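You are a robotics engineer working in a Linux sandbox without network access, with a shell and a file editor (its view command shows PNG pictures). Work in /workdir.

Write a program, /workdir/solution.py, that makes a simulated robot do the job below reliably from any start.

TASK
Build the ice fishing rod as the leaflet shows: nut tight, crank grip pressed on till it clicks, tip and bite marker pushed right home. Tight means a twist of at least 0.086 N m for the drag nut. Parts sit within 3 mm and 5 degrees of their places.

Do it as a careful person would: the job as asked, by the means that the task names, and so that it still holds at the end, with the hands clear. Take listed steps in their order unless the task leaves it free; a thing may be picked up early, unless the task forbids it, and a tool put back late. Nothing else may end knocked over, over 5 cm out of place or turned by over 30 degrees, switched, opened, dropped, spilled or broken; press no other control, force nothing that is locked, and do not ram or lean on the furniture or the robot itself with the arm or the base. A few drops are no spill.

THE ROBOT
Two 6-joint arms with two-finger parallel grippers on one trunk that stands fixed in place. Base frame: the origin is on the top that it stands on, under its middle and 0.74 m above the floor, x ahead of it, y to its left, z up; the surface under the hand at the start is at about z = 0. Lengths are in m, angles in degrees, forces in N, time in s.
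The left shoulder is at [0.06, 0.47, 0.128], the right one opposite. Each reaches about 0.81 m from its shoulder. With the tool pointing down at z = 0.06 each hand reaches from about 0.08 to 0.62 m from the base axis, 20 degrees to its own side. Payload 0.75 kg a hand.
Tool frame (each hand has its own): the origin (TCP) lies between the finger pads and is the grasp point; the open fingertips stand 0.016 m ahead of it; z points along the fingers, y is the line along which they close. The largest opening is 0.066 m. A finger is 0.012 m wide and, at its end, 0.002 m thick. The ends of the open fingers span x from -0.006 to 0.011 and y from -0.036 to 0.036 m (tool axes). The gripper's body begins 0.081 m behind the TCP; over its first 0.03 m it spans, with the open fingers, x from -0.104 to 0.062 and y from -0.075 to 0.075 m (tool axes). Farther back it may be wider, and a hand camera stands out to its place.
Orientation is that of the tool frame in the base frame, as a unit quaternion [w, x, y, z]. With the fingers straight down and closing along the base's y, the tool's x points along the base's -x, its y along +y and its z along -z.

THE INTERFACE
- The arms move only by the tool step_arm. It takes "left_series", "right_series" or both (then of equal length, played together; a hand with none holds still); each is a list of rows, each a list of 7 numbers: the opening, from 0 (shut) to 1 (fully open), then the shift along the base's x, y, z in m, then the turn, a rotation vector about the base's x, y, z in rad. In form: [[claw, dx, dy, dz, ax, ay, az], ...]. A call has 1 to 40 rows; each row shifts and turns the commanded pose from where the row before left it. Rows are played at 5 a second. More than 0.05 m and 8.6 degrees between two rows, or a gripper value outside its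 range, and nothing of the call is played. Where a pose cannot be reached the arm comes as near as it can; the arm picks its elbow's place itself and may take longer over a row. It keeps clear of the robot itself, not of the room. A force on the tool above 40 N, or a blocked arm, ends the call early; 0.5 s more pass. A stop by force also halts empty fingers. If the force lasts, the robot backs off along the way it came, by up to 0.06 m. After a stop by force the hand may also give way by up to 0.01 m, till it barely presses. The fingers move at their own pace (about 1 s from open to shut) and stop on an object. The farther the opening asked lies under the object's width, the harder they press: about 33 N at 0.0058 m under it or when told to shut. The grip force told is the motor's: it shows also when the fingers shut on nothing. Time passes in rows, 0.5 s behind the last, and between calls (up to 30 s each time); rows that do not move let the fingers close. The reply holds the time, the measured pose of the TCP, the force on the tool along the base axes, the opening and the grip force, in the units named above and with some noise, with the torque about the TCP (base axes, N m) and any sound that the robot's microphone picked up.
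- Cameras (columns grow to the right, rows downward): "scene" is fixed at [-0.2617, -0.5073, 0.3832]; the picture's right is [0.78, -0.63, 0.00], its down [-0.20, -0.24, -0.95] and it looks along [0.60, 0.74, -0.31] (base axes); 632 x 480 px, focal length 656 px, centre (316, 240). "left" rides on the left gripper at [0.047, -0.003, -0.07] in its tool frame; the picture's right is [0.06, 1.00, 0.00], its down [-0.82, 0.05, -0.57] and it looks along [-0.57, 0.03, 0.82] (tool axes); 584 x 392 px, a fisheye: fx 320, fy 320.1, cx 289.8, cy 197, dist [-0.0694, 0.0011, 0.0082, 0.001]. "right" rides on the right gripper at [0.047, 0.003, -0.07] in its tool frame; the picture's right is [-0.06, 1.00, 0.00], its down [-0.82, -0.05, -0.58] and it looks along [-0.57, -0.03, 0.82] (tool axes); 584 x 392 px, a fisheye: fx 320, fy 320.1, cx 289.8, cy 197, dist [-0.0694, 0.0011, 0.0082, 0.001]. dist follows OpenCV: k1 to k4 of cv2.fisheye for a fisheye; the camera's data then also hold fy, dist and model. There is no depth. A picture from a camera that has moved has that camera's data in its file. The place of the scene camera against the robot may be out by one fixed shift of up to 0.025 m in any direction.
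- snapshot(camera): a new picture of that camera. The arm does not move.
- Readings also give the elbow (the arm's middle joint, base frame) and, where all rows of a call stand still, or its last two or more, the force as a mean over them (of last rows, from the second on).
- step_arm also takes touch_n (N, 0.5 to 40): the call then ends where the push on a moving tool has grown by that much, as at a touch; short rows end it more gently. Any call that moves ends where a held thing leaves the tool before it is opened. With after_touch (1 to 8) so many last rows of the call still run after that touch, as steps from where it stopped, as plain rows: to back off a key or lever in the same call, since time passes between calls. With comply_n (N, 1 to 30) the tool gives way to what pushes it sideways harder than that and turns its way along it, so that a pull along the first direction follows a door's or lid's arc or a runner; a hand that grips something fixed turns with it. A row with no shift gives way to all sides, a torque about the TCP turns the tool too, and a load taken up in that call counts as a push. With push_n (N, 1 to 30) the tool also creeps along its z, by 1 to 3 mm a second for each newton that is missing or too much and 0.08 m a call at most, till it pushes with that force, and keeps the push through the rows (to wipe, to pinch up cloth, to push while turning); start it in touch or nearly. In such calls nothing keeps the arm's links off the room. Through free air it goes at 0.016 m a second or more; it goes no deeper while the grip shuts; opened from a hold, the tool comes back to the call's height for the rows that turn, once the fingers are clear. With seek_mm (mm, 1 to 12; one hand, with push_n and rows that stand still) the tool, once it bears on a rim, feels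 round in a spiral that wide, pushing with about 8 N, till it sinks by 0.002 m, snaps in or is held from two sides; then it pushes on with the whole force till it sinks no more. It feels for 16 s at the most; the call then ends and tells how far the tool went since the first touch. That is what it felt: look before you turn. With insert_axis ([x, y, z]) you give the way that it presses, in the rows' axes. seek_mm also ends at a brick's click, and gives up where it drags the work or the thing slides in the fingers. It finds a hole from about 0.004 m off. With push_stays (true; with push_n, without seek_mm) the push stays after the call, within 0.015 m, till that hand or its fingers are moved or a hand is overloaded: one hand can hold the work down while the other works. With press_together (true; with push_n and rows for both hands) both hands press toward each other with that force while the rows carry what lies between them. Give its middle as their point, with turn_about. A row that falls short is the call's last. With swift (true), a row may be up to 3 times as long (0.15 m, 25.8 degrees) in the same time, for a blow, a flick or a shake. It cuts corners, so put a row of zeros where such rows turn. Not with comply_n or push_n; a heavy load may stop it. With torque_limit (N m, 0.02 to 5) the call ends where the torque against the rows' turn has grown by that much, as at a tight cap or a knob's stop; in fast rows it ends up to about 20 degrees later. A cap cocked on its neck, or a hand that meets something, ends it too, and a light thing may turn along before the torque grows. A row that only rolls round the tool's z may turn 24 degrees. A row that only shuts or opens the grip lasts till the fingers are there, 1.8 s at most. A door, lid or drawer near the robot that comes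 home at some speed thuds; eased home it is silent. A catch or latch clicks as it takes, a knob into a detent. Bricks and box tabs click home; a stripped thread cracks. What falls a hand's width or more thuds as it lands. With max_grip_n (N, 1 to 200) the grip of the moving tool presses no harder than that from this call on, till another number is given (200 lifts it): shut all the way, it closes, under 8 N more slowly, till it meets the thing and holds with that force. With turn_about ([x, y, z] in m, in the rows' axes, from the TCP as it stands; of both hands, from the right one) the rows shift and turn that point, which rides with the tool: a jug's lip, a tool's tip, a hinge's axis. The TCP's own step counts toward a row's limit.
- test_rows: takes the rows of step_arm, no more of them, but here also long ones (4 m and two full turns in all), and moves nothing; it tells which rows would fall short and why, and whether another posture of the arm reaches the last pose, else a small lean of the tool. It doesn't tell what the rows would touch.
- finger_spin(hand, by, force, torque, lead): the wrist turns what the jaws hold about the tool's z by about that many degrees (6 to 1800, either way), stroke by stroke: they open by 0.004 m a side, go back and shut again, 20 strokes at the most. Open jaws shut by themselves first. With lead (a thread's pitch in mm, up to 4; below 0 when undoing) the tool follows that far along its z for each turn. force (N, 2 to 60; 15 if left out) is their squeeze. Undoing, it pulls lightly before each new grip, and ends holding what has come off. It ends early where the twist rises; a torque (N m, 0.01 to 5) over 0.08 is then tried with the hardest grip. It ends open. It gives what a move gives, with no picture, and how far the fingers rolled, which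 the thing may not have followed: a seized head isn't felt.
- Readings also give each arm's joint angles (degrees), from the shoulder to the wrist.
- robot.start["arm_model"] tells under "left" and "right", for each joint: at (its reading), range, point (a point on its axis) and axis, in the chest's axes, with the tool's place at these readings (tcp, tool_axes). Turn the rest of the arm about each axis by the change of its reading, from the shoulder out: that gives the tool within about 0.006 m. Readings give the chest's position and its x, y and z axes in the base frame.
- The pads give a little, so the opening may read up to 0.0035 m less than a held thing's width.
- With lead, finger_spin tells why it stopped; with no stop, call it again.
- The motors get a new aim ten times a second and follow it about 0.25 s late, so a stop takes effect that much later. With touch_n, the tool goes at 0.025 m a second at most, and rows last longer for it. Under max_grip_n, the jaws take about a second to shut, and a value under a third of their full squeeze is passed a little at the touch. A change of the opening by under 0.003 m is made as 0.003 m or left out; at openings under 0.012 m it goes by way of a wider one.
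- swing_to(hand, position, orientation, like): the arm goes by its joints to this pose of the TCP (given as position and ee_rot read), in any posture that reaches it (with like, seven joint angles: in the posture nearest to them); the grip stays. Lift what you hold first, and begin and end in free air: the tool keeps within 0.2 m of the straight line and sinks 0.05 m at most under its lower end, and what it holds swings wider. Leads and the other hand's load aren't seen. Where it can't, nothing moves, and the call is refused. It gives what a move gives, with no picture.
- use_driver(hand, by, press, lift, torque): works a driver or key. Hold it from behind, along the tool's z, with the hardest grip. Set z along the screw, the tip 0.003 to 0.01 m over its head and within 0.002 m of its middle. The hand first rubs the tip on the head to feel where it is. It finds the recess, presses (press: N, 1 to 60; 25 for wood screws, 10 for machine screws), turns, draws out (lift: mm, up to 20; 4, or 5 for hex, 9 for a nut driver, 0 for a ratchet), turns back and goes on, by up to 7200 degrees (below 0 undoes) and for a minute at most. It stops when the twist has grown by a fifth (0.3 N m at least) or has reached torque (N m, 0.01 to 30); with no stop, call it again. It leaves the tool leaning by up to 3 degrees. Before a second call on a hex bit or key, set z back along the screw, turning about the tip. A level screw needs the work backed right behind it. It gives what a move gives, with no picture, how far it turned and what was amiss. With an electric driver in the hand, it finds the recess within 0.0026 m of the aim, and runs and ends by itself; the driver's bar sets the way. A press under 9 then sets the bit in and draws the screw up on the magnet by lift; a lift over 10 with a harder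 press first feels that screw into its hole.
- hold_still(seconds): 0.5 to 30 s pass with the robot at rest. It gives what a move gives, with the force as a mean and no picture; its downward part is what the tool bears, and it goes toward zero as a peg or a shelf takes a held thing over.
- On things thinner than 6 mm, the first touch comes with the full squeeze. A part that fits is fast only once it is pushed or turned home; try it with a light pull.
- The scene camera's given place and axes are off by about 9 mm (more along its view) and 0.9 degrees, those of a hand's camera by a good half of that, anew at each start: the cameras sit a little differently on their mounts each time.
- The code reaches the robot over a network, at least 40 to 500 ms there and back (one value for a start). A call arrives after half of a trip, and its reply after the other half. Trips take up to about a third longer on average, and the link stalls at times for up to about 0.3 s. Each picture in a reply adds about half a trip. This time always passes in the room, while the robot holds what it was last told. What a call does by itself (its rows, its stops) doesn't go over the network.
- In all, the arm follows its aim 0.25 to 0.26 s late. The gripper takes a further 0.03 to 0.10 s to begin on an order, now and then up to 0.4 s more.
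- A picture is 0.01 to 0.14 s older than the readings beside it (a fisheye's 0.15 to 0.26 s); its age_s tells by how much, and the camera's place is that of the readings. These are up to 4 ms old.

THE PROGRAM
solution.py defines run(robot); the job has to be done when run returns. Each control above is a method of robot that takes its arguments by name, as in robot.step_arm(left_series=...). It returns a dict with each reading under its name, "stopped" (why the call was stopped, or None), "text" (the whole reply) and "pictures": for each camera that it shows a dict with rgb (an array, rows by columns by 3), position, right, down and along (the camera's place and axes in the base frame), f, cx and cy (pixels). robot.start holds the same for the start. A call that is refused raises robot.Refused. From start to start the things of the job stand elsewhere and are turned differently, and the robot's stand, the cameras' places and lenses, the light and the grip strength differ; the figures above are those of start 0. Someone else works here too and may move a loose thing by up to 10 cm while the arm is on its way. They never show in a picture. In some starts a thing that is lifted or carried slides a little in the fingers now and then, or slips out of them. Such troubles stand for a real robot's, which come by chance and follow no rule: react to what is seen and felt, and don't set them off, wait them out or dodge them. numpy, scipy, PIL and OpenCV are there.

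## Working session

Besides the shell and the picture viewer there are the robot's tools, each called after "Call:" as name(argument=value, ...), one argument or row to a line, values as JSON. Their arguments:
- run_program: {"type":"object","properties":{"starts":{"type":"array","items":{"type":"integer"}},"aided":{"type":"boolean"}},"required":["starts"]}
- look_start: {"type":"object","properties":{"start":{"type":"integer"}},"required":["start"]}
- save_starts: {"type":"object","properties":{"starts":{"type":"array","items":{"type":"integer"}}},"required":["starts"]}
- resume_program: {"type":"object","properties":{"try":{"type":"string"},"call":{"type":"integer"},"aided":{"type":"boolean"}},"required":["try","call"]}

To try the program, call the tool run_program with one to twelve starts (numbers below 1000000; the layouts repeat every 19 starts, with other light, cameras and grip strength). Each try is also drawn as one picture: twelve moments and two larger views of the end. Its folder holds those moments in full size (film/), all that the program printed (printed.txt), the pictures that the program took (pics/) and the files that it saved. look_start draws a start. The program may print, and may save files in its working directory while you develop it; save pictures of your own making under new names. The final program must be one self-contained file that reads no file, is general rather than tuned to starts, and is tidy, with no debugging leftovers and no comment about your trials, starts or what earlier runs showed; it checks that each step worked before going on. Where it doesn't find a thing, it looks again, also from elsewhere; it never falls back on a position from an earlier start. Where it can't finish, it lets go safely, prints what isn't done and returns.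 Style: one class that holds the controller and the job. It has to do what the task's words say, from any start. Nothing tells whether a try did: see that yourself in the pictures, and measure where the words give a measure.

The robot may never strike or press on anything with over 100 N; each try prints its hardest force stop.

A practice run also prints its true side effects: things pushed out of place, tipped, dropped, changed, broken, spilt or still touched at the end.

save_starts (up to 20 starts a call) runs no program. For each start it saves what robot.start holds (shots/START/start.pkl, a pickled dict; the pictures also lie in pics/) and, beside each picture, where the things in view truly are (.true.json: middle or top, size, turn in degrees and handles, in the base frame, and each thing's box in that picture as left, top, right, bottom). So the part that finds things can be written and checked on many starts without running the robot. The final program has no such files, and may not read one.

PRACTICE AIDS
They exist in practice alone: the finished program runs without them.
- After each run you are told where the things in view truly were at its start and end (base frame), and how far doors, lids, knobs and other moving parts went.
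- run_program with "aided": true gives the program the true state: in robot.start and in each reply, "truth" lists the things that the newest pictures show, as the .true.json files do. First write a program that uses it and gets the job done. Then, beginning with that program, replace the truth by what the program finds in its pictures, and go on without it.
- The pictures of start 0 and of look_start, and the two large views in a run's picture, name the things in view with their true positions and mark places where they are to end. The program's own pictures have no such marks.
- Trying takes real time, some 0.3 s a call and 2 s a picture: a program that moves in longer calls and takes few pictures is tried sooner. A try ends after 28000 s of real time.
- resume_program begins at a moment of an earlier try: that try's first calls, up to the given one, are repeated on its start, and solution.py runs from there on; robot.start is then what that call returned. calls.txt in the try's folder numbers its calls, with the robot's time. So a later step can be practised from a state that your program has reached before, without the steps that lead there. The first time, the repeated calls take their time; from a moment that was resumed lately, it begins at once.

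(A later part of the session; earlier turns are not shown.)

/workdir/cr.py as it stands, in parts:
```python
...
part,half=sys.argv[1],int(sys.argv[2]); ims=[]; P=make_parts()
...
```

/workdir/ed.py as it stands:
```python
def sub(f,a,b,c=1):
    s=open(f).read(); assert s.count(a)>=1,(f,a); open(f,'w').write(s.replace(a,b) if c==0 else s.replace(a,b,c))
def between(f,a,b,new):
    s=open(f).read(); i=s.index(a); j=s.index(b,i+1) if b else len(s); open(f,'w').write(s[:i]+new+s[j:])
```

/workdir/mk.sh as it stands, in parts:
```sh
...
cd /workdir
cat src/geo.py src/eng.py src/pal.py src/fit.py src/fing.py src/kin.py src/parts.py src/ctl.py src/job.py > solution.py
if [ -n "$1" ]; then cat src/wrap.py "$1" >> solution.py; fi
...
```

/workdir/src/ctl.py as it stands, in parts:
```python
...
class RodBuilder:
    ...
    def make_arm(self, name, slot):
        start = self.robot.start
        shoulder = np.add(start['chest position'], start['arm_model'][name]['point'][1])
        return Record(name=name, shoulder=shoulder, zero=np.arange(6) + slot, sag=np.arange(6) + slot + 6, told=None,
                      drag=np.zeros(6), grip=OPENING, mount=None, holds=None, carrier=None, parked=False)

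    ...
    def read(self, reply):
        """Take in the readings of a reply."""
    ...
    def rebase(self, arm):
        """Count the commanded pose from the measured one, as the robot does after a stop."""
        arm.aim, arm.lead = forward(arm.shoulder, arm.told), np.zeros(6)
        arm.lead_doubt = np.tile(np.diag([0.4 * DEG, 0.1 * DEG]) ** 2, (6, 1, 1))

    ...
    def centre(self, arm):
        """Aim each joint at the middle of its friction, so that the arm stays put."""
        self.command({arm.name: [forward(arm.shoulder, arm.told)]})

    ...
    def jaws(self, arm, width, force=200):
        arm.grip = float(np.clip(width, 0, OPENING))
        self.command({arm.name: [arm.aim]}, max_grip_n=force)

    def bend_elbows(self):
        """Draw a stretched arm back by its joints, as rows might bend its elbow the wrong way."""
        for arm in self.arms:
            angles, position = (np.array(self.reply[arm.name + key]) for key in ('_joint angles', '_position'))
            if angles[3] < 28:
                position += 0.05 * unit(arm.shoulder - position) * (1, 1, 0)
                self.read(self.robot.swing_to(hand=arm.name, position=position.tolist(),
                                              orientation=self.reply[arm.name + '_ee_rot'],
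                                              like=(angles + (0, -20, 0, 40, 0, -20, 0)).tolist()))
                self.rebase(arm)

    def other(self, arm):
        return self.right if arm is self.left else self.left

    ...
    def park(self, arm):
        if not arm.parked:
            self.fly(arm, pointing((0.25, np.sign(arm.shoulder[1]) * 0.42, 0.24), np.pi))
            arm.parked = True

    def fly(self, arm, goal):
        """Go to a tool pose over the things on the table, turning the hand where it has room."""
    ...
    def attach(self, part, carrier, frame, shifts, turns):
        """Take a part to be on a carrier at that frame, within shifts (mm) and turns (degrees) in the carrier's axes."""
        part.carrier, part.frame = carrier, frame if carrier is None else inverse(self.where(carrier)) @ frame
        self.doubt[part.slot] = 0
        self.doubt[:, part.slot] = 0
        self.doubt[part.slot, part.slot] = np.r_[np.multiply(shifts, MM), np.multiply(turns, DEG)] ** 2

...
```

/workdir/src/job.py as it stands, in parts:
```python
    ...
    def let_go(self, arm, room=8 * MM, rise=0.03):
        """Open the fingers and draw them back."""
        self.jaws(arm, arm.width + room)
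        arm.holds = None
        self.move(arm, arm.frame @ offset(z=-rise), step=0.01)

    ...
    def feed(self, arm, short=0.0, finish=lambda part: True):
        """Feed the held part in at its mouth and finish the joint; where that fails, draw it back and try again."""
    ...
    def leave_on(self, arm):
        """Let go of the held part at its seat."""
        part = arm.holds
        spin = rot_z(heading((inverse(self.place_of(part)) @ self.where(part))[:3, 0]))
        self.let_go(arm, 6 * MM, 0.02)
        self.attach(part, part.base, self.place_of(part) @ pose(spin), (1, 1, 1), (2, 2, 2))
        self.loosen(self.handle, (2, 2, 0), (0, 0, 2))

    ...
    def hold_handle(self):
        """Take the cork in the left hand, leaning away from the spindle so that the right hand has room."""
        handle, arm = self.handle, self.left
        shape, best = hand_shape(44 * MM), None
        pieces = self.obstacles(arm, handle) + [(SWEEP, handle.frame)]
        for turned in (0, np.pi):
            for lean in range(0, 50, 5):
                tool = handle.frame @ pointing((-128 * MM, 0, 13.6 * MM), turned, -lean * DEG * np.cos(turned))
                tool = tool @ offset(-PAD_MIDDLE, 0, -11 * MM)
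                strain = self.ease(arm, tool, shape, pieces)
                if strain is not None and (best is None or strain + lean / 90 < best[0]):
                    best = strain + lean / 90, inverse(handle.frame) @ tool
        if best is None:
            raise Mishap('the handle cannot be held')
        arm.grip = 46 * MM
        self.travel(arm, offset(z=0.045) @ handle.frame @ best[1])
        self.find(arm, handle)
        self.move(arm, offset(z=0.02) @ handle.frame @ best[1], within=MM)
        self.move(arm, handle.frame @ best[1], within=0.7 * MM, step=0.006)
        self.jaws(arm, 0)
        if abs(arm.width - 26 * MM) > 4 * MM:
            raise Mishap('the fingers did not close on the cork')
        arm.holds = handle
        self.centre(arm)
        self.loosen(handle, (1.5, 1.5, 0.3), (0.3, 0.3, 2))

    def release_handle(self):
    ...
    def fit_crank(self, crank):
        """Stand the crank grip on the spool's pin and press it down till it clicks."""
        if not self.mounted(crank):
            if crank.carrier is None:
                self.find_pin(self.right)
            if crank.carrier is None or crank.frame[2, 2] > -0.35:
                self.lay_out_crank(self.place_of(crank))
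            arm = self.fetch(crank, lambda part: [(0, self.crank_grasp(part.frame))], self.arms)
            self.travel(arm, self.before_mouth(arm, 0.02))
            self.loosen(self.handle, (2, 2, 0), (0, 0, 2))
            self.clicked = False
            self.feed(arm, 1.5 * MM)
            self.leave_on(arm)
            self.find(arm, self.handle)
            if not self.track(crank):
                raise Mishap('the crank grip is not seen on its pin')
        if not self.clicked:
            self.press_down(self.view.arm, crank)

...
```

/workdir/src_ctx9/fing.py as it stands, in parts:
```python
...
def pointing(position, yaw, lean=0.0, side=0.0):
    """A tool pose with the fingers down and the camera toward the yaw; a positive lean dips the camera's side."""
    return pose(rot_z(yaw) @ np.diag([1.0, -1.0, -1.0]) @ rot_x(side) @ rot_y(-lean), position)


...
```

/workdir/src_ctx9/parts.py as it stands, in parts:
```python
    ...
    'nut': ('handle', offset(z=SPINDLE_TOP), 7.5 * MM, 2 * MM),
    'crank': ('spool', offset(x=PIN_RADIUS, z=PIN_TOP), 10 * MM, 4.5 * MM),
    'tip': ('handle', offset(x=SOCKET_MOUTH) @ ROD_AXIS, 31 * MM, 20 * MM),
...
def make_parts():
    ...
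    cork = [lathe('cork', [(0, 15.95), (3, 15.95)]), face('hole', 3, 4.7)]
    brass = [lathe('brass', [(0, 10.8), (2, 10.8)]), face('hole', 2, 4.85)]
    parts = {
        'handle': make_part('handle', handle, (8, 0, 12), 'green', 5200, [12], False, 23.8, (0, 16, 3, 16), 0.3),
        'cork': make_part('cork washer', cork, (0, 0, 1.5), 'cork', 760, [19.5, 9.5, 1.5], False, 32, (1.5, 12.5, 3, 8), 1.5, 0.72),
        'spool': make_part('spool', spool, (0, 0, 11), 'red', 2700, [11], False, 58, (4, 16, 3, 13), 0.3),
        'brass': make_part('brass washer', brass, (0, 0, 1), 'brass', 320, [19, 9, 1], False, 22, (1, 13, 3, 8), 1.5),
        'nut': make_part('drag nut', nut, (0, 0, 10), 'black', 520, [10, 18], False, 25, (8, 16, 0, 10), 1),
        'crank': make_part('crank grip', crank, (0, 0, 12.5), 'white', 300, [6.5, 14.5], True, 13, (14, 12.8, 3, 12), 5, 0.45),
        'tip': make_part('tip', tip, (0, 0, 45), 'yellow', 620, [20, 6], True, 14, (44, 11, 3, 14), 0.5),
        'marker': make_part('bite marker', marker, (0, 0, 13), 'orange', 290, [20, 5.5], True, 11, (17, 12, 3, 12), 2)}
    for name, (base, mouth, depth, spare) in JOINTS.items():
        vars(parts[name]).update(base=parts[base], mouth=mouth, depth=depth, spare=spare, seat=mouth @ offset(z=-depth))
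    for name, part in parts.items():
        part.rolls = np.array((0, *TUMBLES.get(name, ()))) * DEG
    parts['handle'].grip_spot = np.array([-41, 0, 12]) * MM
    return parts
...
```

```bash
cd /workdir && cat src/geo.py src/eng.py src/pal.py
```

```text
from types import SimpleNamespace as Record

import cv2
import numpy as np
from scipy.ndimage import percentile_filter
from scipy.spatial import ConvexHull
from scipy.spatial.transform import Rotation

MM, DEG = 0.001, np.pi / 180
UP = np.array([0.0, 0.0, 1.0])


# ---------------------------------------------------------------- geometry

def turn(vector):
    return Rotation.from_rotvec(vector).as_matrix()


def turn_vector(matrix):
    return Rotation.from_matrix(matrix).as_rotvec()


def rot_x(angle):
    c, s = np.cos(angle), np.sin(angle)
    return np.array([[1, 0, 0], [0, c, -s], [0, s, c]])


def rot_y(angle):
    c, s = np.cos(angle), np.sin(angle)
    return np.array([[c, 0, s], [0, 1, 0], [-s, 0, c]])


def rot_z(angle):
    c, s = np.cos(angle), np.sin(angle)
    return np.array([[c, -s, 0], [s, c, 0], [0, 0, 1]])


def pose(rotation=np.eye(3), position=(0, 0, 0)):
    frame = np.eye(4)
    frame[:3, :3], frame[:3, 3] = rotation, position
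    return frame


def offset(x=0.0, y=0.0, z=0.0):
    return pose(position=(x, y, z))


def inverse(frame):
    return pose(frame[:3, :3].T, -frame[:3, :3].T @ frame[:3, 3])


def carry(frame, points):
    return np.asarray(points) @ frame[:3, :3].T + frame[:3, 3]


def unit(vectors):
    return vectors / (np.linalg.norm(vectors, axis=-1, keepdims=True) + 1e-12)


def heading(vector):
    return np.arctan2(vector[1], vector[0])


def wrap(angle):
    return (angle + np.pi) % (2 * np.pi) - np.pi


def swing(start, end):
    """The shortest rotation that takes one direction to another."""
    normal = np.cross(start, end)
    return turn(unit(normal) * np.arctan2(np.linalg.norm(normal), np.dot(start, end)))


# ---------------------------------------------------------------- shapes

def solid(colour, points):
    """A convex piece: its corners, its faces' planes, and its edges with the faces that meet there."""
    points = np.asarray(points, float)
    hull = ConvexHull(points)
    _, first, face = np.unique(hull.equations.round(5) + 0.0, axis=0, return_index=True, return_inverse=True)
    face = face.ravel()
    own, corner = np.divmod(np.arange(3 * len(face)), 3)
    other = hull.neighbors[own, corner]
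    keep = (own < other) & (face[own] != face[other])
    edges = np.c_[hull.simplices[own, (corner + 1) % 3], hull.simplices[own, (corner + 2) % 3]]
    middle = (points.min(0) + points.max(0)) / 2
    return Record(colour=colour, points=points, planes=hull.equations[first], edges=edges[keep],
                  faces=np.c_[face[own], face[other]][keep], middle=middle,
                  radius=np.linalg.norm(points - middle, axis=1).max())


def lathe(colour, profile, frame=np.eye(4), sides=36):
    """A round piece about the frame's z, from (height, radius) pairs in mm."""
    angles = np.arange(sides) * 2 * np.pi / sides
    points = [(r * np.cos(a), r * np.sin(a), z) for z, r in profile for a in angles]
    return solid(colour, carry(frame, np.array(points) * MM))


def block(colour, low, high, bevel=0.0):
    """A box between two corners in mm, with bevelled edges."""
    middle, half = np.add(low, high) / 2, np.subtract(high, low) / 2
    signs = np.array([(x, y, z) for x in (-1, 1) for y in (-1, 1) for z in (-1, 1)])
    return solid(colour, np.vstack([middle + signs * (half - bevel * (1 - e)) for e in np.eye(3)]) * MM)


def skin(solids, spacing=0.012):
    """Points along the edges of solids, about that far apart."""
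    points = []
    for piece in solids:
        dense = np.vstack([np.linspace(*ends, int(np.linalg.norm(ends[1] - ends[0]) / spacing) + 2)
                           for ends in piece.points[piece.edges]])
        points.append(dense[np.unique((2 * dense / spacing).round(), axis=0, return_index=True)[1]])
    return np.vstack(points)


def distance_to(pieces, points, margins=0.0, limit=0.04):
    """The least distance from points to the (solid, frame) pieces beyond each point's margin, up to a limit."""
    margins = np.broadcast_to(margins, len(points))
    for piece, frame in pieces:
        near = np.linalg.norm(points - carry(frame, piece.middle), axis=1) < piece.radius + limit + margins
        if near.any():
            beyond = carry(inverse(frame), points[near]) @ piece.planes[:, :3].T + piece.planes[:, 3]
            limit = min(limit, (beyond.max(1) - margins[near]).min())
    return limit


# ---------------------------------------------------------------- cameras

def bent(view, angle):
    k, square = view.dist, angle * angle
    return angle * (1 + square * (k[0] + square * (k[1] + square * (k[2] + square * k[3]))))


def to_pixels(view, points):
    local = (points - view.pose[:3, 3]) @ view.pose[:3, :3]
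    aside = np.hypot(local[..., 0], local[..., 1]) + 1e-12
    angle = np.minimum(np.arctan2(aside, local[..., 2]), 1.6)
    return view.centre + view.focal * (bent(view, angle) / aside)[..., None] * local[..., :2]


def to_rays(view, pixels):
    flat = (np.asarray(pixels, float) - view.centre) / view.focal
    table = np.linspace(0, 1.6, 800)
    angle = np.interp(np.linalg.norm(flat, axis=-1), bent(view, table), table)[..., None]
    return np.concatenate([unit(flat) * np.sin(angle), np.cos(angle)], -1) @ view.pose[:3, :3].T


def to_level(view, pixels, height):
    """Where the pixels' rays meet the level plane at that height."""
    rays, eye = to_rays(view, pixels), view.pose[:3, 3]
    return eye + rays * ((height - eye[2]) / np.minimum(rays[..., 2], -0.05))[..., None]


def sample(image, pixels):
    pixels = pixels.astype(np.float32)
    return cv2.remap(image, pixels[..., 0], pixels[..., 1], cv2.INTER_LINEAR, borderMode=cv2.BORDER_REPLICATE)


def first_hit(eye, rays, pieces):
    """For each ray, the number of the first of the (solid, frame) pieces that it meets, or -1, and how far."""
    which, depth = np.full(len(rays), -1), np.full(len(rays), np.inf)
    for number, (piece, frame) in enumerate(pieces):
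        start, ways = carry(inverse(frame), eye), rays @ frame[:3, :3]
        toward = piece.middle - start
        near = np.flatnonzero(toward @ toward - np.maximum(ways @ toward, 0) ** 2 < piece.radius ** 2)
        slope = ways[near] @ piece.planes[:, :3].T
        meet = -(piece.planes[:, :3] @ start + piece.planes[:, 3]) / np.where(slope == 0, 1e-12, slope)
        enter = np.where(slope < 0, meet, 0).max(1)
        hit = (enter < np.where(slope >= 0, meet, np.inf).min(1)) & (enter < depth[near])
        which[near[hit]], depth[near[hit]] = number, enter[hit]
    return which, depth


def outline(view, solids, frame, others=(), count=260):
    """Points on the visible colour borders of a part, with their outward normals in the picture."""
    eye = view.pose[:3, 3]
    local_eye = carry(inverse(frame), eye)
    starts, ends, owners = [], [], []
    for number, piece in enumerate(solids):
        if piece.colour:
            front = piece.planes[:, :3] @ local_eye + piece.planes[:, 3] > 0
            edges = piece.edges[front[piece.faces[:, 0]] != front[piece.faces[:, 1]]]
            starts.append(piece.points[edges[:, 0]])
            ends.append(piece.points[edges[:, 1]])
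            owners.append(np.full(len(edges), number))
    starts, ends, owners = np.vstack(starts), np.vstack(ends), np.concatenate(owners)
    lengths = np.linalg.norm(unit(starts - local_eye) - unit(ends - local_eye), axis=1) * view.focal[0]
    total = np.cumsum(lengths)
    spacing = max(total[-1] / count, 1.5)
    along = np.arange(spacing / 2, total[-1], spacing)
    edge = np.searchsorted(total, along)
    share = ((total[edge] - along) / lengths[edge])[:, None]
    points, owner = ends[edge] + share * (starts[edge] - ends[edge]), owners[edge]
    out = unit(np.cross(starts[edge] - local_eye, ends[edge] - local_eye))
    middles = np.array([piece.middle for piece in solids])[owner]
    out *= np.sign(np.sum(out * (points - middles), 1))[:, None]
    pixels = to_pixels(view, carry(frame, points))
    tangent = unit(to_pixels(view, carry(frame, points + 1e-5 * unit(ends[edge] - starts[edge]))) - pixels)
    normals = tangent[:, ::-1] * (1, -1)
    normals *= np.sign(np.sum(normals * (to_pixels(view, carry(frame, points + 1e-5 * out)) - pixels), 1))[:, None]
    pieces = [(piece, frame) for piece in solids] + list(others)
    colours = np.array([piece.colour or '' for piece, _ in pieces] + ['open'])
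    inner, _ = first_hit(eye, to_rays(view, pixels - 1.5 * normals), pieces)
    outer, behind = first_hit(eye, to_rays(view, pixels + 1.5 * normals), pieces)
    distance = np.linalg.norm(points - local_eye, axis=1)
    keep = (colours[inner] == colours[owner]) & (inner < len(solids)) & (colours[outer] != colours[owner])
    keep &= (behind > distance - MM) & (colours[outer] != '')
    wanted = colours[owner[keep]]
    keep &= sample(view.depth, pixels[None])[0] > np.where(colours[owner] == 'black', 8.9, distance + MM)
    return Record(points=points[keep], pixels=pixels[keep], normals=normals[keep], owner=owner[keep],
                  inside=colours[owner[keep]], outside=colours[outer[keep]], wanted=wanted)
CONTRAST = np.array([[0.33, 1.0, 0.0], [0.34, -1.0, -1.0], [0.33, 0.0, 1.0]])
FAINT = 0.015
SHADING = np.array([0.0, -0.18, 0.16])
PALETTE = {  # usual tone and its spread
    'green': ((-0.85, -0.44, -0.21), (0.55, 0.14, 0.08)),
    'red': ((-0.7, 0.92, 0.0), (0.6, 0.24, 0.09)),
    'black': ((-1.45, 0.1, 0.02), (0.36, 0.15, 0.11)),
    'cork': ((-0.4, 0.2, -0.29), (0.45, 0.045, 0.06)),
    'brass': ((-0.9, 0.29, -0.88), (0.55, 0.075, 0.15)),
    'yellow': ((-0.3, 0.1, -0.8), (0.5, 0.065, 0.18)),
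    'orange': ((-0.65, 0.66, -0.78), (0.5, 0.1, 0.18)),
    'white': ((-0.1, 0.04, -0.02), (0.65, 0.06, 0.06)),
}
```

```bash
cd /workdir && cat src/fit.py src/fing.py src/kin.py; cat rp.py; cat sm.sh; cat exp/all.py; cat src/wrap.py
```

```text
# ---------------------------------------------------------------- seeing

def tones(rgb):
    """Log brightness, and log red and blue against green."""
    logs = np.log(np.maximum(rgb, 0) + 0.06)
    return np.stack([logs.mean(-1), logs[..., 0] - logs[..., 1], logs[..., 2] - logs[..., 1]], -1)


def unlike(colour, tone):
    """How far tones lie from a colour of the palette, in its spreads; in shade colours are warmer and vary more."""
    usual, spread = PALETTE[colour]
    light = (tone[..., :1] - usual[0]) * (colour != 'black')
    return np.linalg.norm((tone - usual - light * SHADING) / spread / (1 - np.minimum(light, 0) * (0, 0.7, 0.7)), axis=-1)


def borders_on(colour, own, beyond):
    """How well two tones pass for that colour and for something else next to it, from 0 to 1."""
    near = unlike(colour, own)
    if colour == 'brass':  # glare washes its colour out
        near = np.where(own[..., 0] > np.maximum(beyond[..., 0] + 0.2, 0), np.minimum(near, 2), near)
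    if colour == 'white':
        stands_out = np.clip(0.7 + (own - beyond)[..., 0] / 0.15, 0.6, 1)
    else:
        stands_out = np.clip(0.15 + (unlike(colour, beyond) - near) / 0.8, 0.05, 1)
    return np.exp(-0.5 * np.maximum(near - 2, 0) ** 2) * stands_out


def make_view(picture, frame):
    """A picture with its camera, its colours balanced on the table top."""
    rgb = cv2.GaussianBlur(picture['rgb'].astype(np.float32) / 255, (0, 0), 0.6)
    some = rgb[::3, ::3].reshape(-1, 3)
    light, red, blue = tones(some).T
    plain = (light > np.percentile(light, 95) - 0.55) & (red < 0.22) & (red > -0.1) & (blue > -0.3)
    white = np.median(some[plain] if plain.sum() > 100 else some, axis=0)
    view = Record(rgb=rgb / white, pose=frame, dist=picture['dist'], centre=np.array([picture['cx'], picture['cy']]),
                  focal=np.array([picture['f'], picture['fy']]), maps={})
    rows, columns = np.indices(rgb.shape[:2])
    inside = np.hypot(columns - view.centre[0], rows - view.centre[1]) < 0.95 * view.focal[0]
    view.free = np.pad(inside[3:-3, 3:-3], 3).astype(np.float32)
    view.depth = 9 * view.free
    return view


def clearness(marks, inner, outer, step):
    """How much like their colour borders the marks look, from the colours on either side and the step between."""
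    fits, known = np.ones(inner.shape[:2]), np.isin(marks.inside, [*PALETTE, 'end'])
    sides = tones(inner), tones(outer)
    for colour in PALETTE:
        for rows, (own, beyond) in ((marks.inside == colour, sides), ((marks.outside == colour) & ~known, sides[::-1])):
            if rows.any():
                fits[rows] = borders_on(colour, own[rows], beyond[rows])
    slope = np.linalg.norm(step @ CONTRAST, axis=-1) / np.sqrt((inner + outer).mean(-1) / 2 + 0.15)
    return fits * slope ** 2 / (slope ** 2 + FAINT ** 2), slope


def find_borders(view, marks, reach):
    """Look along each mark's normal for its colour border: how far out it lies, and how clear it is."""
    steps = np.arange(-reach - 3, reach + 3.01, 0.5)
    line = marks.pixels[:, None] + steps[:, None] * marks.normals[:, None]
    aside = (marks.normals[:, ::-1] * (1, -1))[:, None]
    colours = sum(sample(view.rgb, line + k * aside) for k in (-1, 0, 1)) / 3
    clear, slope = clearness(marks, (colours[:, :-12] + colours[:, 2:-10]) / 2, (colours[:, 10:-2] + colours[:, 12:]) / 2,
                             colours[:, 7:-5] - colours[:, 5:-7])
    peak = np.zeros(slope.shape, bool)
    peak[:, 1:-1] = (slope[:, 1:-1] >= slope[:, :-2]) & (slope[:, 1:-1] > slope[:, 2:])
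    clear *= peak
    best = np.argmax(clear * np.sqrt(slope) / (1 + 0.5 * (steps[6:-6] / reach) ** 2), 1).clip(1, slope.shape[1] - 2)
    rows = np.arange(len(best))
    before, at, after = (slope[rows, best + k] for k in (-1, 0, 1))
    between = np.clip((before - after) / (2 * (before - 2 * at + after) - 1e-9), -1, 1)
    return steps[6:-6][best] + 0.5 * between, clear[rows, best]


def pixel_slopes(view, marks, frame, centre):
    """How far each mark moves along its normal with a shift of the part and a turn about the centre."""
    points = carry(frame, marks.points)
    moved = np.stack([to_pixels(view, points + 1e-6 * e) for e in np.eye(3)], 1) - to_pixels(view, points)[:, None]
    slopes = np.sum(moved * marks.normals[:, None], -1) / 1e-6
    return np.c_[slopes, np.cross(points - centre, slopes)]


def change(frame, step, centre):
    """The frame turned about the centre and shifted."""
    rotation = turn(step[3:])
    return pose(rotation, centre + step[:3] - rotation @ centre) @ frame


def difference(frame, other, middle):
    """The shift of the part's middle and the turn that lead from the other frame to this one."""
    return np.r_[carry(frame, middle) - carry(other, middle), turn_vector(frame[:3, :3] @ other[:3, :3].T)]


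def fit(view, part, frame, prior, firmness, others=(), reaches=(8, 5, 3, 2, 2)):
    """Move a part's frame till its outline lies on the picture's borders, held by a prior of that information."""
    for reach in reaches:
        marks = outline(view, part.solids, frame, others)
        if len(marks.points) < 12:
            return Record(frame=frame, score=0.0)
        gaps, clear = find_borders(view, marks, reach)
        centre = carry(frame, part.middle)
        slopes = pixel_slopes(view, marks, frame, centre)
        drift, step = difference(frame, prior, part.middle), np.zeros(6)
        for width in np.geomspace(reach, max(0.25 * reach, 0.7), 5):
            weights = clear / (1 + ((gaps - slopes @ step) / width) ** 2) ** 2 / (0.6 + 0.35 * reach) ** 2
            information = slopes.T @ (weights[:, None] * slopes)
            step = np.linalg.solve(information + firmness, slopes.T @ (weights * gaps) - firmness @ drift)
        frame = change(frame, step, centre)
    support = clear * np.exp(-0.5 * (gaps - slopes @ step) ** 2)
    seen = len(gaps) / len(marks.wanted)
    return Record(frame=frame, score=support.mean() * min(seen / 0.25, 1), seen=seen, information=information,
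                  pull=firmness @ (drift + step), marks=marks, support=support)


def firm(shift, tilt, spin, axis=UP, rise=None):
    """The information of a prior from its spreads: across and along an axis, against and about it."""
    along = np.outer(axis, axis)
    information = np.zeros((6, 6))
    information[:3, :3] = (np.eye(3) - along) / shift ** 2 + along / (rise or shift) ** 2
    information[3:, 3:] = (np.eye(3) - along) / tilt ** 2 + along / spin ** 2
    return information


# ---------------------------------------------------------------- the hands

OPENING, NO_LOAD = 0.066, np.zeros((0, 3))


def finger_solids(width, colour=None):
    """Both fingers at that opening in the tool frame: the tapered ends, then the knuckles."""
    end = [(x, y, 16) for x in (-1.2, 8.7) for y in (0, 1.6)] + [(x, y, -14) for x in (-12.1, 14.4) for y in (3, 15.6)]
    knuckle = [(x, y, -14) for x in (-12, 15) for y in (3, 16)] + [(x, y, -34) for x in (-19, 24) for y in (5, 44)]
    knuckle += [(x, y, -62) for x in (-26, 30) for y in (7, 52)]
    return [solid(shade, (np.array(points) + (0, width / 2 / MM, 0)) * (1, side, 1) * MM)
            for points, shade in ((end, colour), (knuckle, None)) for side in (-1, 1)]


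def hand_shape(width, load=NO_LOAD):
    """The hand at that opening: its solids, points on them and on its load, and the room that each point is to keep."""
    fingers = finger_solids(width)
    body = [block(None, (-38, -75, -115), (38, 75, -81)), block(None, (25, -22, -110), (62, 22, -64)),
            block(None, (-108, -28, -160), (-20, 28, -88)), block(None, (-45, -45, -230), (45, 45, -115))]
    groups = [(skin(fingers[:2], 0.005), MM), (skin(fingers[2:]), 4 * MM), (skin(body, 0.016), 8 * MM), (load, MM)]
    return Record(solids=fingers + body, points=np.vstack([points for points, _ in groups]),
                  margins=np.concatenate([np.full(len(points), margin) for points, margin in groups]))


def pointing(position, yaw, lean=0.0, side=0.0):
    """A tool pose with the fingers down and the camera toward the yaw; a positive lean dips the camera's side."""
    return pose(rot_z(yaw) @ np.diag([1.0, -1.0, -1.0]) @ rot_x(side) @ rot_y(-lean), position)


def mask_fingers(view, width, tool):
    """Note in a view which pixels the fingers cover, with a margin, and how far off they are there."""
    rows, columns = view.free.shape
    grid = np.stack(np.meshgrid(np.arange(0.5, columns, 2), np.arange(0.5, rows, 2)), -1)
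    pieces = [(piece, tool) for piece in finger_solids(width)]
    _, depth = first_hit(view.pose[:3, 3], to_rays(view, grid.reshape(-1, 2)), pieces)
    depth = cv2.resize(np.minimum(depth, 9).reshape(grid.shape[:2]), (columns, rows), interpolation=cv2.INTER_NEAREST)
    view.depth = (cv2.erode(depth, np.ones((7, 7), np.uint8)) * view.free).astype(np.float32)
    view.free = (view.depth > 1).astype(np.float32)


# ---------------------------------------------------------------- the arms' kinematics

UPPER_ARM, FOREARM, WRIST_TO_TCP = 0.3059, 0.3, 0.1997
JOINT_LOW = np.array([-170, -88, 14, -170, 14, -167]) * DEG
JOINT_HIGH = np.array([170, 78, 160, 170, 120, 166]) * DEG
STIFFNESS = np.array([140, 400, 550, 60, 250, 16])
LEAST_RETURN = np.array([0.025, 0.07, 0.05, 0.08, 0.08, 0.3]) * DEG
ZERO_SPREAD = np.array([1.0, 0.7, 0.8, 2.5, 2.0, 2.5]) * DEG
SAG_SPREAD = np.array([0.15, 0.2, 0.2, 0.3, 0.3, 0.3]) * DEG


def forward(shoulder, joints):
    upper = rot_z(joints[0]) @ rot_y(joints[1])
    fore = upper @ rot_y(joints[2])
    tool = fore @ rot_z(joints[3]) @ rot_y(joints[4]) @ rot_z(joints[5])
    return pose(tool, shoulder + UPPER_ARM * upper[:, 2] + FOREARM * fore[:, 2] + WRIST_TO_TCP * tool[:, 2])


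def backward(shoulder, tool):
    """The joint angles for a tool pose, with the elbow up."""
    wrist = tool[:3, 3] - WRIST_TO_TCP * tool[:3, 2] - shoulder
    bend = np.arccos(np.clip((wrist @ wrist - UPPER_ARM ** 2 - FOREARM ** 2) / (2 * UPPER_ARM * FOREARM), -1, 1))
    lift = np.arctan2(np.hypot(*wrist[:2]), wrist[2]) - np.arctan2(FOREARM * np.sin(bend), UPPER_ARM + FOREARM * np.cos(bend))
    rest = (rot_z(heading(wrist)) @ rot_y(lift + bend)).T @ tool[:3, :3]
    return np.array([heading(wrist), lift, bend, np.arctan2(rest[1, 2], rest[0, 2]),
                     np.arccos(np.clip(rest[2, 2], -1, 1)), np.arctan2(rest[2, 1], -rest[2, 0])])


def jacobian(shoulder, joints, point):
    """How a point that rides with the tool shifts, and how the tool turns, with each joint."""
    tool = forward(shoulder, joints)
    local = carry(inverse(tool), point)
    return np.array([difference(forward(shoulder, joints + 1e-5 * e), tool, local) for e in np.eye(6)]).T / 1e-5


def slack(joints):
    """How far the joints stay from their limits."""
    return min((joints - JOINT_LOW).min(), (JOINT_HIGH - joints).min())


def friction(joints):
    """How far each joint trails its aim when it moves."""
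    reach = UPPER_ARM * np.sin(joints[1]) + FOREARM * np.sin(joints[1] + joints[2])
    return np.array([0.17, 0.28 + 1.85 * reach, 0.5, 0.1, 0.24, 0.2]) * DEG


def straight(shoulder, start, goal, step):
    """Joint angles along a straight line between two tool poses, turning as the joints would."""
    first, last = backward(shoulder, start), backward(shoulder, goal)
    count = int(max(np.linalg.norm(goal[:3, 3] - start[:3, 3]) / step, np.abs(last - first).max() / (8 * DEG))) + 1
    path = []
    for share in np.arange(1, count + 1) / count:
        even = first + share * (last - first)
        joints = backward(shoulder, pose(forward(shoulder, even)[:3, :3], start[:3, 3] + share * (goal - start)[:3, 3]))
        path.append(joints if slack(joints) > -4 * DEG and np.abs(joints - even).max() < 50 * DEG else even)
    return path
# replay helper: state(run,tag,picture) -> builder with view
import pickle,sys,numpy as np
src=''.join(open(f'/workdir/src/{n}.py').read() for n in 'geo eng pal fit fing kin parts ctl job'.split())
exec(src)
np.set_printoptions(suppress=True,linewidth=200,precision=2)
def state(run,tag,n):
    s=RodBuilder.__new__(RodBuilder); vars(s).update(pickle.load(open(f'/workdir/runs/{run}/state_{tag}.pkl','rb')))
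    p=pickle.load(open(f'/workdir/runs/{run}/p{n:03d}.pkl','rb')); arm=getattr(s,p['arm']); arm.told=p['told']; arm.width=p['width']; s.view=None; s.locate_arms()
    s.view=v=make_view(p['pic'],arm.frame@arm.mount); v.arm=arm; mask_fingers(v,arm.width,arm.frame); s.shot=p
    return s
#!/bin/bash
# sm.sh RUNNO : checkpoints per start
for d in runs/$1_start*; do echo -n "${d##*start}: "; grep -h checkpoint $d/log.txt | awk '{ if ($3 ~ /^r[0-9]/) printf "%s ", $3; else printf "%s:%s ", $3,$5}'; tail -1 $d/log.txt; done
def run(robot): guarded(Dev(Spy(robot)),lambda s:s.build())


# ======== dev wrapper
import pickle, os, sys, time, traceback
_log=open('log.txt','w'); _print=print
def print(*a,**k):
    k.pop('file',None); _print(*a,file=_log,**k); _log.flush()
    if a and str(a[0]).startswith(('trouble','Not done','The rod')) and 'test drop' not in str(a[-1]): _print(*[str(x)[:90] for x in a])
np.set_printoptions(suppress=True, linewidth=220, precision=1)
TRUTH={'handle':'rod handle','cork':'cork washer','spool':'red line spool','brass':'brass washer','nut':'drag nut','crank':'crank grip','tip':'yellow rod tip','marker':'bite marker'}
def truth_frame(name,t):
    c=np.array(t['centre']); R=rot_z(t['yaw']*DEG); z0=t['foot_top_z'][0]
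    if name=='handle': return pose(R,(c+R@[0.033,0,0])*[1,1,0])
    if name=='tip': return pose(R@rot_y(np.pi/2),c-R@[0.1,0,0])
    if name=='marker': return pose(R@rot_y(np.pi/2),c-R@[0.029,0,0])
    if name=='crank': R=R@rot_y(-t['tilt']*DEG); return pose(R,c-R@[0,0,0.0125])
    return pose(R,[c[0],c[1],z0])
class Spy:
    def __init__(s, robot): s.r=robot; s.start=robot.start; s.Refused=robot.Refused; s.n=0; s.truth={}; s.pic=None; s.npic=0
    def __getattr__(s, name):
        f=getattr(s.r,name)
        def g(**k):
            s.n+=1; r=f(**k)
            t=r.get('truth') or []
            if isinstance(t,dict): t=t.get('things',[])
            if name=='snapshot': s.pic=list(r['pictures'].values())[0]; s.npic+=1; s.truth={}
            for x in t: s.truth[x['name']]=x
            extra=[l for l in r['text'].split('\n') if l.strip() and not l.startswith(('t:','left_','right_','chest','left joints','right joints'))]
            if name!='snapshot' and (extra or r['stopped']): print(f'  [{s.n}] {name} !!',r['stopped'],extra)
            return r
        return g
_fit=fit; LAST=[]
def fit(*a,**k):
    r=_fit(*a,**k); LAST.append(r); return r
class Dev(RodBuilder):
    def key(s,part): return [k for k,p in s.parts.items() if p is part][0]
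    def note(s,kind,part,ok):
        k=s.key(part); r=max(LAST,key=lambda r:getattr(r,'merit',r.score)) if LAST else None
        t=s.robot.truth.get(TRUTH[k]); e=''
        if t is not None and s.known(part):
            d=difference(s.where(part),truth_frame(k,t),part.middle); e=f'err {d[:3]/MM}'+(f' yaw {d[5]/DEG:.1f}' if k in('handle','tip','marker') else '')
        if r is not None and hasattr(r,'marks'): s.marks.append((k,r.marks.pixels,r.support))
        if ok or kind!='search' and r is not None and getattr(r,'seen',0)>0.1:
            h=f' in hand {carry(part.frame,part.grip_spot)/MM} axis {part.frame[:3,2]/DEG}' if any(part.carrier is a for a in s.arms) else f' on handle {part.frame[:3,3]/MM} axis {part.frame[:3,2]/DEG}' if part.carrier is not None else ''
            if t is not None and part.carrier is s.handle: h+=f' TRUE z {t["foot_top_z"]} tilt {t["tilt"]}'
            print(f'  [{s.robot.n}] p{s.robot.npic} {kind} {k} {"ok" if ok else "FAIL"} {getattr(r,"merit",r.score):.2f}/{getattr(r,"seen",0):.2f} s{getattr(r,"surprise",0):.0f} {e}{h}')
    def flush(s):
        if getattr(s,'shot',None): s.shot['marks']=s.marks; pickle.dump(s.shot,open('p%03d.pkl'%s.shot['n'],'wb'))
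        s.shot=None; s.marks=[]
    def look(s,arm):
        s.flush(); v=super().look(arm)
        s.shot=dict(n=s.robot.npic,call=s.robot.n,pic=s.robot.pic,arm=arm.name,tool=arm.frame,mount=arm.mount,width=arm.width,truth=dict(s.robot.truth),told=arm.told,
                    frames={k:s.where(p) for k,p in s.parts.items() if s.known(p)},holds=arm.holds and s.key(arm.holds)); return v
    def track(s,part,*a,**k): LAST.clear(); ok=super().track(part,*a,**k); s.note('track',part,ok); return ok
    def search(s,part,*a,**k): LAST.clear(); ok=super().search(part,*a,**k); s.note('search',part,ok); return ok
    def jaws(s,arm,*a,**k): super().jaws(arm,*a,**k); print(f'  [{s.robot.n}] jaws {arm.name} {arm.grip/MM:.0f} -> {arm.width/MM:.1f} force {s.reply[arm.name+"_gripper_force"]}')
    def grip(s,arm,part,*a,**k):
        print('    before grip',s.key(part),carry(inverse(arm.frame)@s.where(part),part.grip_spot)/MM); return super().grip(arm,part,*a,**k)
    def command(s,aims,**o):
        before={a.name:a.told for a in s.arms}; r=super().command(aims,**o)
        for a in s.arms:
            if a.name in aims:
                with open('moves.pkl','ab') as f: pickle.dump(dict(n=s.robot.n,arm=a.name,before=before[a.name],told=a.told,lead=a.lead,play=np.c_[0*a.drag,a.drag],ok=r,rows=len(aims[a.name]),grip=a.grip,w=np.r_[s.reply[a.name+'_force'],s.reply[a.name+'_torque']],holds=a.holds is not None),f)
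        return r
    def take_step(s,step,part):
        super().take_step(step,part); s.tell(s.key(part)); s.checkpoint(s.key(part))
    def recover(s):
        s.checkpoint(f'r{s.robot.n}'); print(traceback.format_exc() if 0 else '',end=''); super().recover()
    def tell(s,*names):
        for k in names:
            t=s.robot.truth.get(TRUTH[k]); print('    TRUE',k,t and (t['centre'],t['foot_top_z'],'yaw',t['yaw'],'tilt',t['tilt']))
    def checkpoint(s,tag):
        s.flush(); d={k:v for k,v in vars(s).items() if k not in('robot','view','reply')}
        pickle.dump(d,open(f'state_{tag}.pkl','wb')); print(f'== checkpoint {tag} call {s.robot.n} t {s.reply["t"]} zero L {s.errors[:6]/DEG} R {s.errors[12:18]/DEG}')
    @classmethod
    def resume(cls,robot,folder,tag):
        s=cls.__new__(cls); vars(s).update(pickle.load(open(f'/workdir/runs/{folder}/state_{tag}.pkl','rb'))); s.robot=Spy(robot); s.view=None; s.clicked=False; s.vain_searches=0
        fresh=make_parts()
        for k,p in s.parts.items():
            for a,v in vars(fresh[k]).items():
                if a=='base': p.base=s.parts[JOINTS[k][0]]
                elif a not in('frame','carrier','home','touched','fallen') or not hasattr(p,a): setattr(p,a,v)
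        s.read(s.robot.hold_still(seconds=0.5)); return s
def guarded(s,f):
    try: f(s)
    except Exception as e: print(traceback.format_exc()); _print('EXC',repr(e)[:200])
    s.flush(); print('calls',s.robot.n,'pictures',s.robot.npic,'t',s.reply['t'],'cpu',round(time.process_time()))
```

```bash
cd /workdir && rm -rf src_ctx10 && cp -r src src_ctx10 && cat > /tmp/e1.py <<'EOF'
from ed import *
between('src/ctl.py','    def bend_elbows(self):','    def other(self, arm):','''    def bend_elbows(self):
        """Park a stretched arm by its joints, as rows might bend its elbow the wrong way."""
        for arm in self.arms:
            if self.reply[arm.name + '_joint angles'][3] < 28:
                self.read(self.robot.swing_to(hand=arm.name, position=arm.rest[:3, 3].tolist(), orientation=[0, 0, 1, 0],
                                              like=[15, -29, 0, 113, 0, 97, 15]))
                self.rebase(arm)

''')
sub('src/ctl.py',"self.fly(arm, pointing((0.25, np.sign(arm.shoulder[1]) * 0.42, 0.24), np.pi))","self.fly(arm, arm.rest)")
sub('src/ctl.py',"drag=np.zeros(6), grip=OPENING, mount=None, holds=None, carrier=None, parked=False)","""drag=np.zeros(6), grip=OPENING, mount=None, holds=None, carrier=None, parked=False,
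                      rest=pointing((0.25, np.sign(shoulder[1]) * 0.42, 0.24), np.pi))""")
EOF
cat ed.py; python /tmp/e1.py 2>&1 || PYTHONPATH=. python /tmp/e1.py; grep -n "bend_elbows" -A10 src/ctl.py; grep -n "jaws" runs/052_start70/log.txt | head -60
```

```text
def sub(f,a,b,c=1):
    s=open(f).read(); assert s.count(a)>=1,(f,a); open(f,'w').write(s.replace(a,b) if c==0 else s.replace(a,b,c))
def between(f,a,b,new):
    s=open(f).read(); i=s.index(a); j=s.index(b,i+1) if b else len(s); open(f,'w').write(s[:i]+new+s[j:])
164:    def bend_elbows(self):
165-        """Park a stretched arm by its joints, as rows might bend its elbow the wrong way."""
166-        for arm in self.arms:
167-            if self.reply[arm.name + '_joint angles'][3] < 28:
168-                self.read(self.robot.swing_to(hand=arm.name, position=arm.rest[:3, 3].tolist(), orientation=[0, 0, 1, 0],
169-                                              like=[15, -29, 0, 113, 0, 97, 15]))
170-                self.rebase(arm)
171-
172-    def other(self, arm):
173-        return self.right if arm is self.left else self.left
174-
29:  [29] jaws right 0 -> 23.1 force 32.6
31:  [36] jaws right 31 -> 31.1 force 0.1
39:  [56] jaws left 0 -> 28.6 force 32.8
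47:  [96] jaws left 35 -> 34.7 force 0.0
56:  [114] jaws right 0 -> 55.6 force 33.3
65:  [144] jaws right 61 -> 61.3 force 0.0
74:  [160] jaws right 0 -> 19.3 force 33.4
81:  [185] jaws right 25 -> 25.4 force 0.0
85:  [200] jaws right 0 -> 19.9 force 6.7
86:  [201] jaws right 26 -> 26.0 force 0.1
95:  [222] jaws left 0 -> 23.7 force 33.0
102:  [253] jaws left 30 -> 29.8 force 0.0
106:  [267] jaws left 0 -> 25.8 force 32.9
110:  [281] jaws right 0 -> 23.7 force 33.1
111:  [288] jaws right 31 -> 30.9 force 0.0
114:  [295] jaws right 0 -> 23.1 force 32.8
115:  [302] jaws right 31 -> 31.3 force 0.0
118:  [311] jaws right 0 -> 23.7 force 32.9
119:  [318] jaws right 31 -> 30.9 force 0.1
122:  [324] jaws right 0 -> 23.3 force 33.2
123:  [331] jaws right 31 -> 31.3 force 0.0
126:  [342] jaws right 0 -> 23.9 force 32.9
127:  [349] jaws right 31 -> 30.9 force 0.0
130:  [356] jaws right 0 -> 23.3 force 33.3
131:  [363] jaws right 31 -> 31.3 force 0.0
134:  [369] jaws right 0 -> 23.7 force 33.0
135:  [376] jaws right 31 -> 30.9 force 0.1
138:  [383] jaws right 0 -> 23.1 force 32.9
144:  [409] jaws right 31 -> 31.3 force 0.0
145:  [410] jaws right 39 -> 39.3 force 0.2
146:  [412] jaws left 42 -> 41.8 force 0.0
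157:  [435] jaws left 0 -> 11.5 force 33.0
159:  [442] jaws left 20 -> 19.5 force 0.1
165:  [462] jaws right 0 -> 11.8 force 33.2
172:  [487] jaws right 18 -> 17.2 force 32.8
174:  [492] jaws right 66 -> 65.9 force 0.0
175:  [497] jaws left 66 -> 65.9 force 0.1
```

```bash
cd /workdir && cat > /tmp/e2.py <<'EOF'
from ed import *
sub('src/parts.py',"(14, 12.8, 3, 12), 5, 0.45)","(18, 12.8, 3, 12), 5, 0.45)")
sub('src/parts.py',"10 * MM, 4.5 * MM),","10 * MM, 3.5 * MM),")
sub('src/job.py',"self.feed(arm, 1.5 * MM)","self.feed(arm, 2.5 * MM)")
sub('src/job.py','''        self.let_go(arm, 6 * MM, 0.02)
        self.attach(part, part.base''','''        self.centre(arm)
        self.let_go(arm, 6 * MM, 0.02)
        self.attach(part, part.base''')
sub('src/job.py','''        """Open the fingers and draw them back."""
        self.jaws(arm, arm.width + room)
''','''        """Open the fingers till they press on nothing, and draw them back."""
        for _ in range(3):
            self.jaws(arm, arm.width + room)
            if self.reply[arm.name + '_gripper_force'] < 5:
                break
''')
EOF
PYTHONPATH=. python /tmp/e2.py; sed -n 165,215p runs/052_start70/log.txt | cut -c1-200; python cr.py handle 200 052:70:65; cat cr.py
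```

```text
  [462] jaws right 0 -> 11.8 force 33.2
  [465] p61 track crank ok 0.79/0.77 s0 err [ 1.8  0.9 -0.4] in hand [ 4.4  0.1 12.7] axis [ 39.7  -0.6 -41.4]
  [469] p62 track crank ok 0.75/0.77 s0 err [ 0.1  1.6 -0.1] in hand [ 4.3  0.  12.7] axis [ 39.4  -0.7 -41.6]
  [469] p62 track spool ok 0.79/0.20 s0 err [ 0.9  1.2 -0.1] on handle [ 0.  -0.3 10.9] axis [ 0.8  0.3 57.3] TRUE z [0.011, 0.035] tilt 0
  [476] p63 track crank ok 0.73/0.77 s0 err [ 0.7  1.4 -0.2] in hand [ 4.3  0.  12.7] axis [ 39.3  -0.8 -41.7]
  [476] p63 track spool ok 0.63/0.16 s0 err [ 0.9  1.2 -0.1] on handle [ 0.  -0.3 10.9] axis [ 0.8  0.3 57.3] TRUE z [0.011, 0.035] tilt 0
   feed crank grip left 0.8 at [ 0.6 -0.5 -7.6] [7.0, 12.0, 10.0]
  [487] jaws right 18 -> 17.2 force 32.8
  [492] step_arm !! None ['heard: thud, thud']
  [492] jaws right 66 -> 65.9 force 0.0
  [497] jaws left 66 -> 65.9 force 0.1
  [505] p68 track tip ok 0.89/0.30 s0 err [ 2.5  0.3 -0. ] yaw 0.1
  [508] p69 track marker ok 0.83/0.91 s0 err [ 1.7  1.  -0. ] yaw -0.4
  [512] p70 track tip ok 0.58/1.00 s0 err [2.6 0.2 0. ] yaw 0.1
  [512] p70 track marker ok 0.91/1.00 s0 err [ 1.8  1.  -0. ] yaw -0.5
  [515] p71 track tip ok 0.95/0.91 s0 err [ 2.6 -0.1  0. ] yaw 0.1
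  [515] p71 track marker ok 0.90/1.00 s0 err [ 1.7  0.8 -0. ] yaw -0.4
  [518] p72 track tip ok 0.98/0.75 s0 err [ 2.6 -0.   0. ] yaw -0.0
  [518] p72 track marker ok 0.95/1.00 s0 err [ 1.5  0.8 -0. ] yaw -0.3
  [521] p73 track tip ok 0.94/0.82 s0 err [ 2.7 -0.  -0. ] yaw -0.0
  [521] p73 track marker ok 0.93/1.00 s0 err [ 1.6  0.9 -0. ] yaw -0.2
  [527] p75 track tip ok 0.84/0.21 s0 err [ 2.7  0.1 -0. ] yaw -0.1
  [543] p80 track tip ok 0.77/0.20 s0 err [ 2.6  0.3 -0. ] yaw -0.1
trouble: not found: handle
== checkpoint r543 call 543 t 842.2 zero L [ 0.9 -0.3 -0.1 -1.7  0.9  1.2] R [-0.8 -0.2  0.3  2.1 -0.5 -3.1]
  [550] p81 track tip ok 0.55/1.00 s0 err [ 2.7  0.2 -0. ] yaw -0.1
  [550] p81 track marker ok 0.76/1.00 s0 err [ 1.4  1.1 -0. ] yaw -0.1
  [553] p82 track tip ok 0.59/0.15 s0 err [ 2.5  0.2 -0. ] yaw -0.1
  [563] p85 track tip ok 0.75/0.80 s0 err [ 2.6  0.2 -0. ] yaw -0.0
  [563] p85 track marker ok 0.89/1.00 s0 err [ 1.5  1.1 -0. ] yaw -0.1
  [566] p86 track tip ok 0.97/0.79 s0 err [ 2.6 -0.  -0. ] yaw -0.1
  [566] p86 track marker ok 0.93/1.00 s0 err [ 1.5  1.1 -0. ] yaw -0.2
  [569] p87 track tip ok 0.97/0.75 s0 err [ 2.5  0.1 -0. ] yaw -0.1
  [569] p87 track marker ok 0.94/1.00 s0 err [ 1.4  1.1 -0. ] yaw -0.2
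  [572] p88 track tip ok 0.99/0.62 s0 err [ 2.6  0.1 -0. ] yaw -0.1
  [572] p88 track marker ok 0.96/0.77 s0 err [ 1.4  1.2 -0. ] yaw -0.3
  [575] p89 track tip FAIL 0.35/0.12 s0 err [ 2.6  0.1 -0. ] yaw -0.1
  [581] p91 track tip ok 0.73/0.19 s0 err [ 2.6  0.1 -0.1] yaw -0.1
  [581] p91 track marker ok 0.93/1.00 s0 err [ 1.4  1.2 -0. ] yaw -0.3
  [594] p95 track tip ok 0.93/0.96 s0 err [ 2.4  0.3 -0. ] yaw -0.0
  [594] p95 track marker ok 0.91/1.00 s0 err [ 1.2  1.2 -0. ] yaw -0.2
trouble: not found: handle
== checkpoint r594 call 594 t 920.7 zero L [ 0.9 -0.3 -0.1 -1.7  0.9  1.2] R [-0.8 -0.2  0.3  2.2 -0.5 -3.2]
  [614] p100 track tip ok 0.71/0.55 s0 err [ 2.4  0.3 -0.1] yaw -0.0
  [614] p100 track marker ok 0.93/0.78 s0 err [ 1.2  1.2 -0. ] yaw -0.2
  [617] p101 track tip ok 0.93/0.80 s0 err [ 2.5  0.2 -0.1] yaw -0.0
  [617] p101 track marker ok 0.93/1.00 s0 err [ 1.3  1.2 -0. ] yaw -0.2
  [620] p102 track tip ok 0.96/1.00 s0 err [ 2.4  0.2 -0.1] yaw -0.0
  [620] p102 track marker ok 0.95/1.00 s0 err [ 1.3  1.2 -0. ] yaw -0.2
  [623] p103 track tip ok 0.91/0.74 s0 err [ 2.5  0.3 -0.1] yaw -0.0
  [623] p103 track marker ok 0.91/1.00 s0 err [ 1.3  1.3 -0. ] yaw -0.2
# cr.py part half run:start:pic ... : crops centred on a part's estimated place
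import sys; from rp import *
part,half=sys.argv[1],int(sys.argv[2]); ims=[]; P=make_parts()
for a in sys.argv[3:]:
    if ':' not in a: part=a; continue
    r,st,n=a.split(':'); p=pickle.load(open(f'runs/{r}_start{st}/p{int(n):03d}.pkl','rb'))
    v=make_view(p['pic'],p['tool']@p['mount']); c=to_pixels(v,carry(p['frames'][part],P[part].middle))
    im=cv2.resize(cv2.getRectSubPix(np.ascontiguousarray(p['pic']['rgb'][...,::-1]),(2*half,2*half),tuple(map(float,c))),(300,300),interpolation=cv2.INTER_CUBIC)
    cv2.putText(im,a,(3,14),0,.45,(0,255,255)); ims.append(im)
while len(ims)%4 and len(ims)>4: ims.append(0*ims[0])
cv2.imwrite('/tmp/a.png',np.vstack([np.hstack(ims[i:i+4]) for i in range(0,len(ims),4)]))
```

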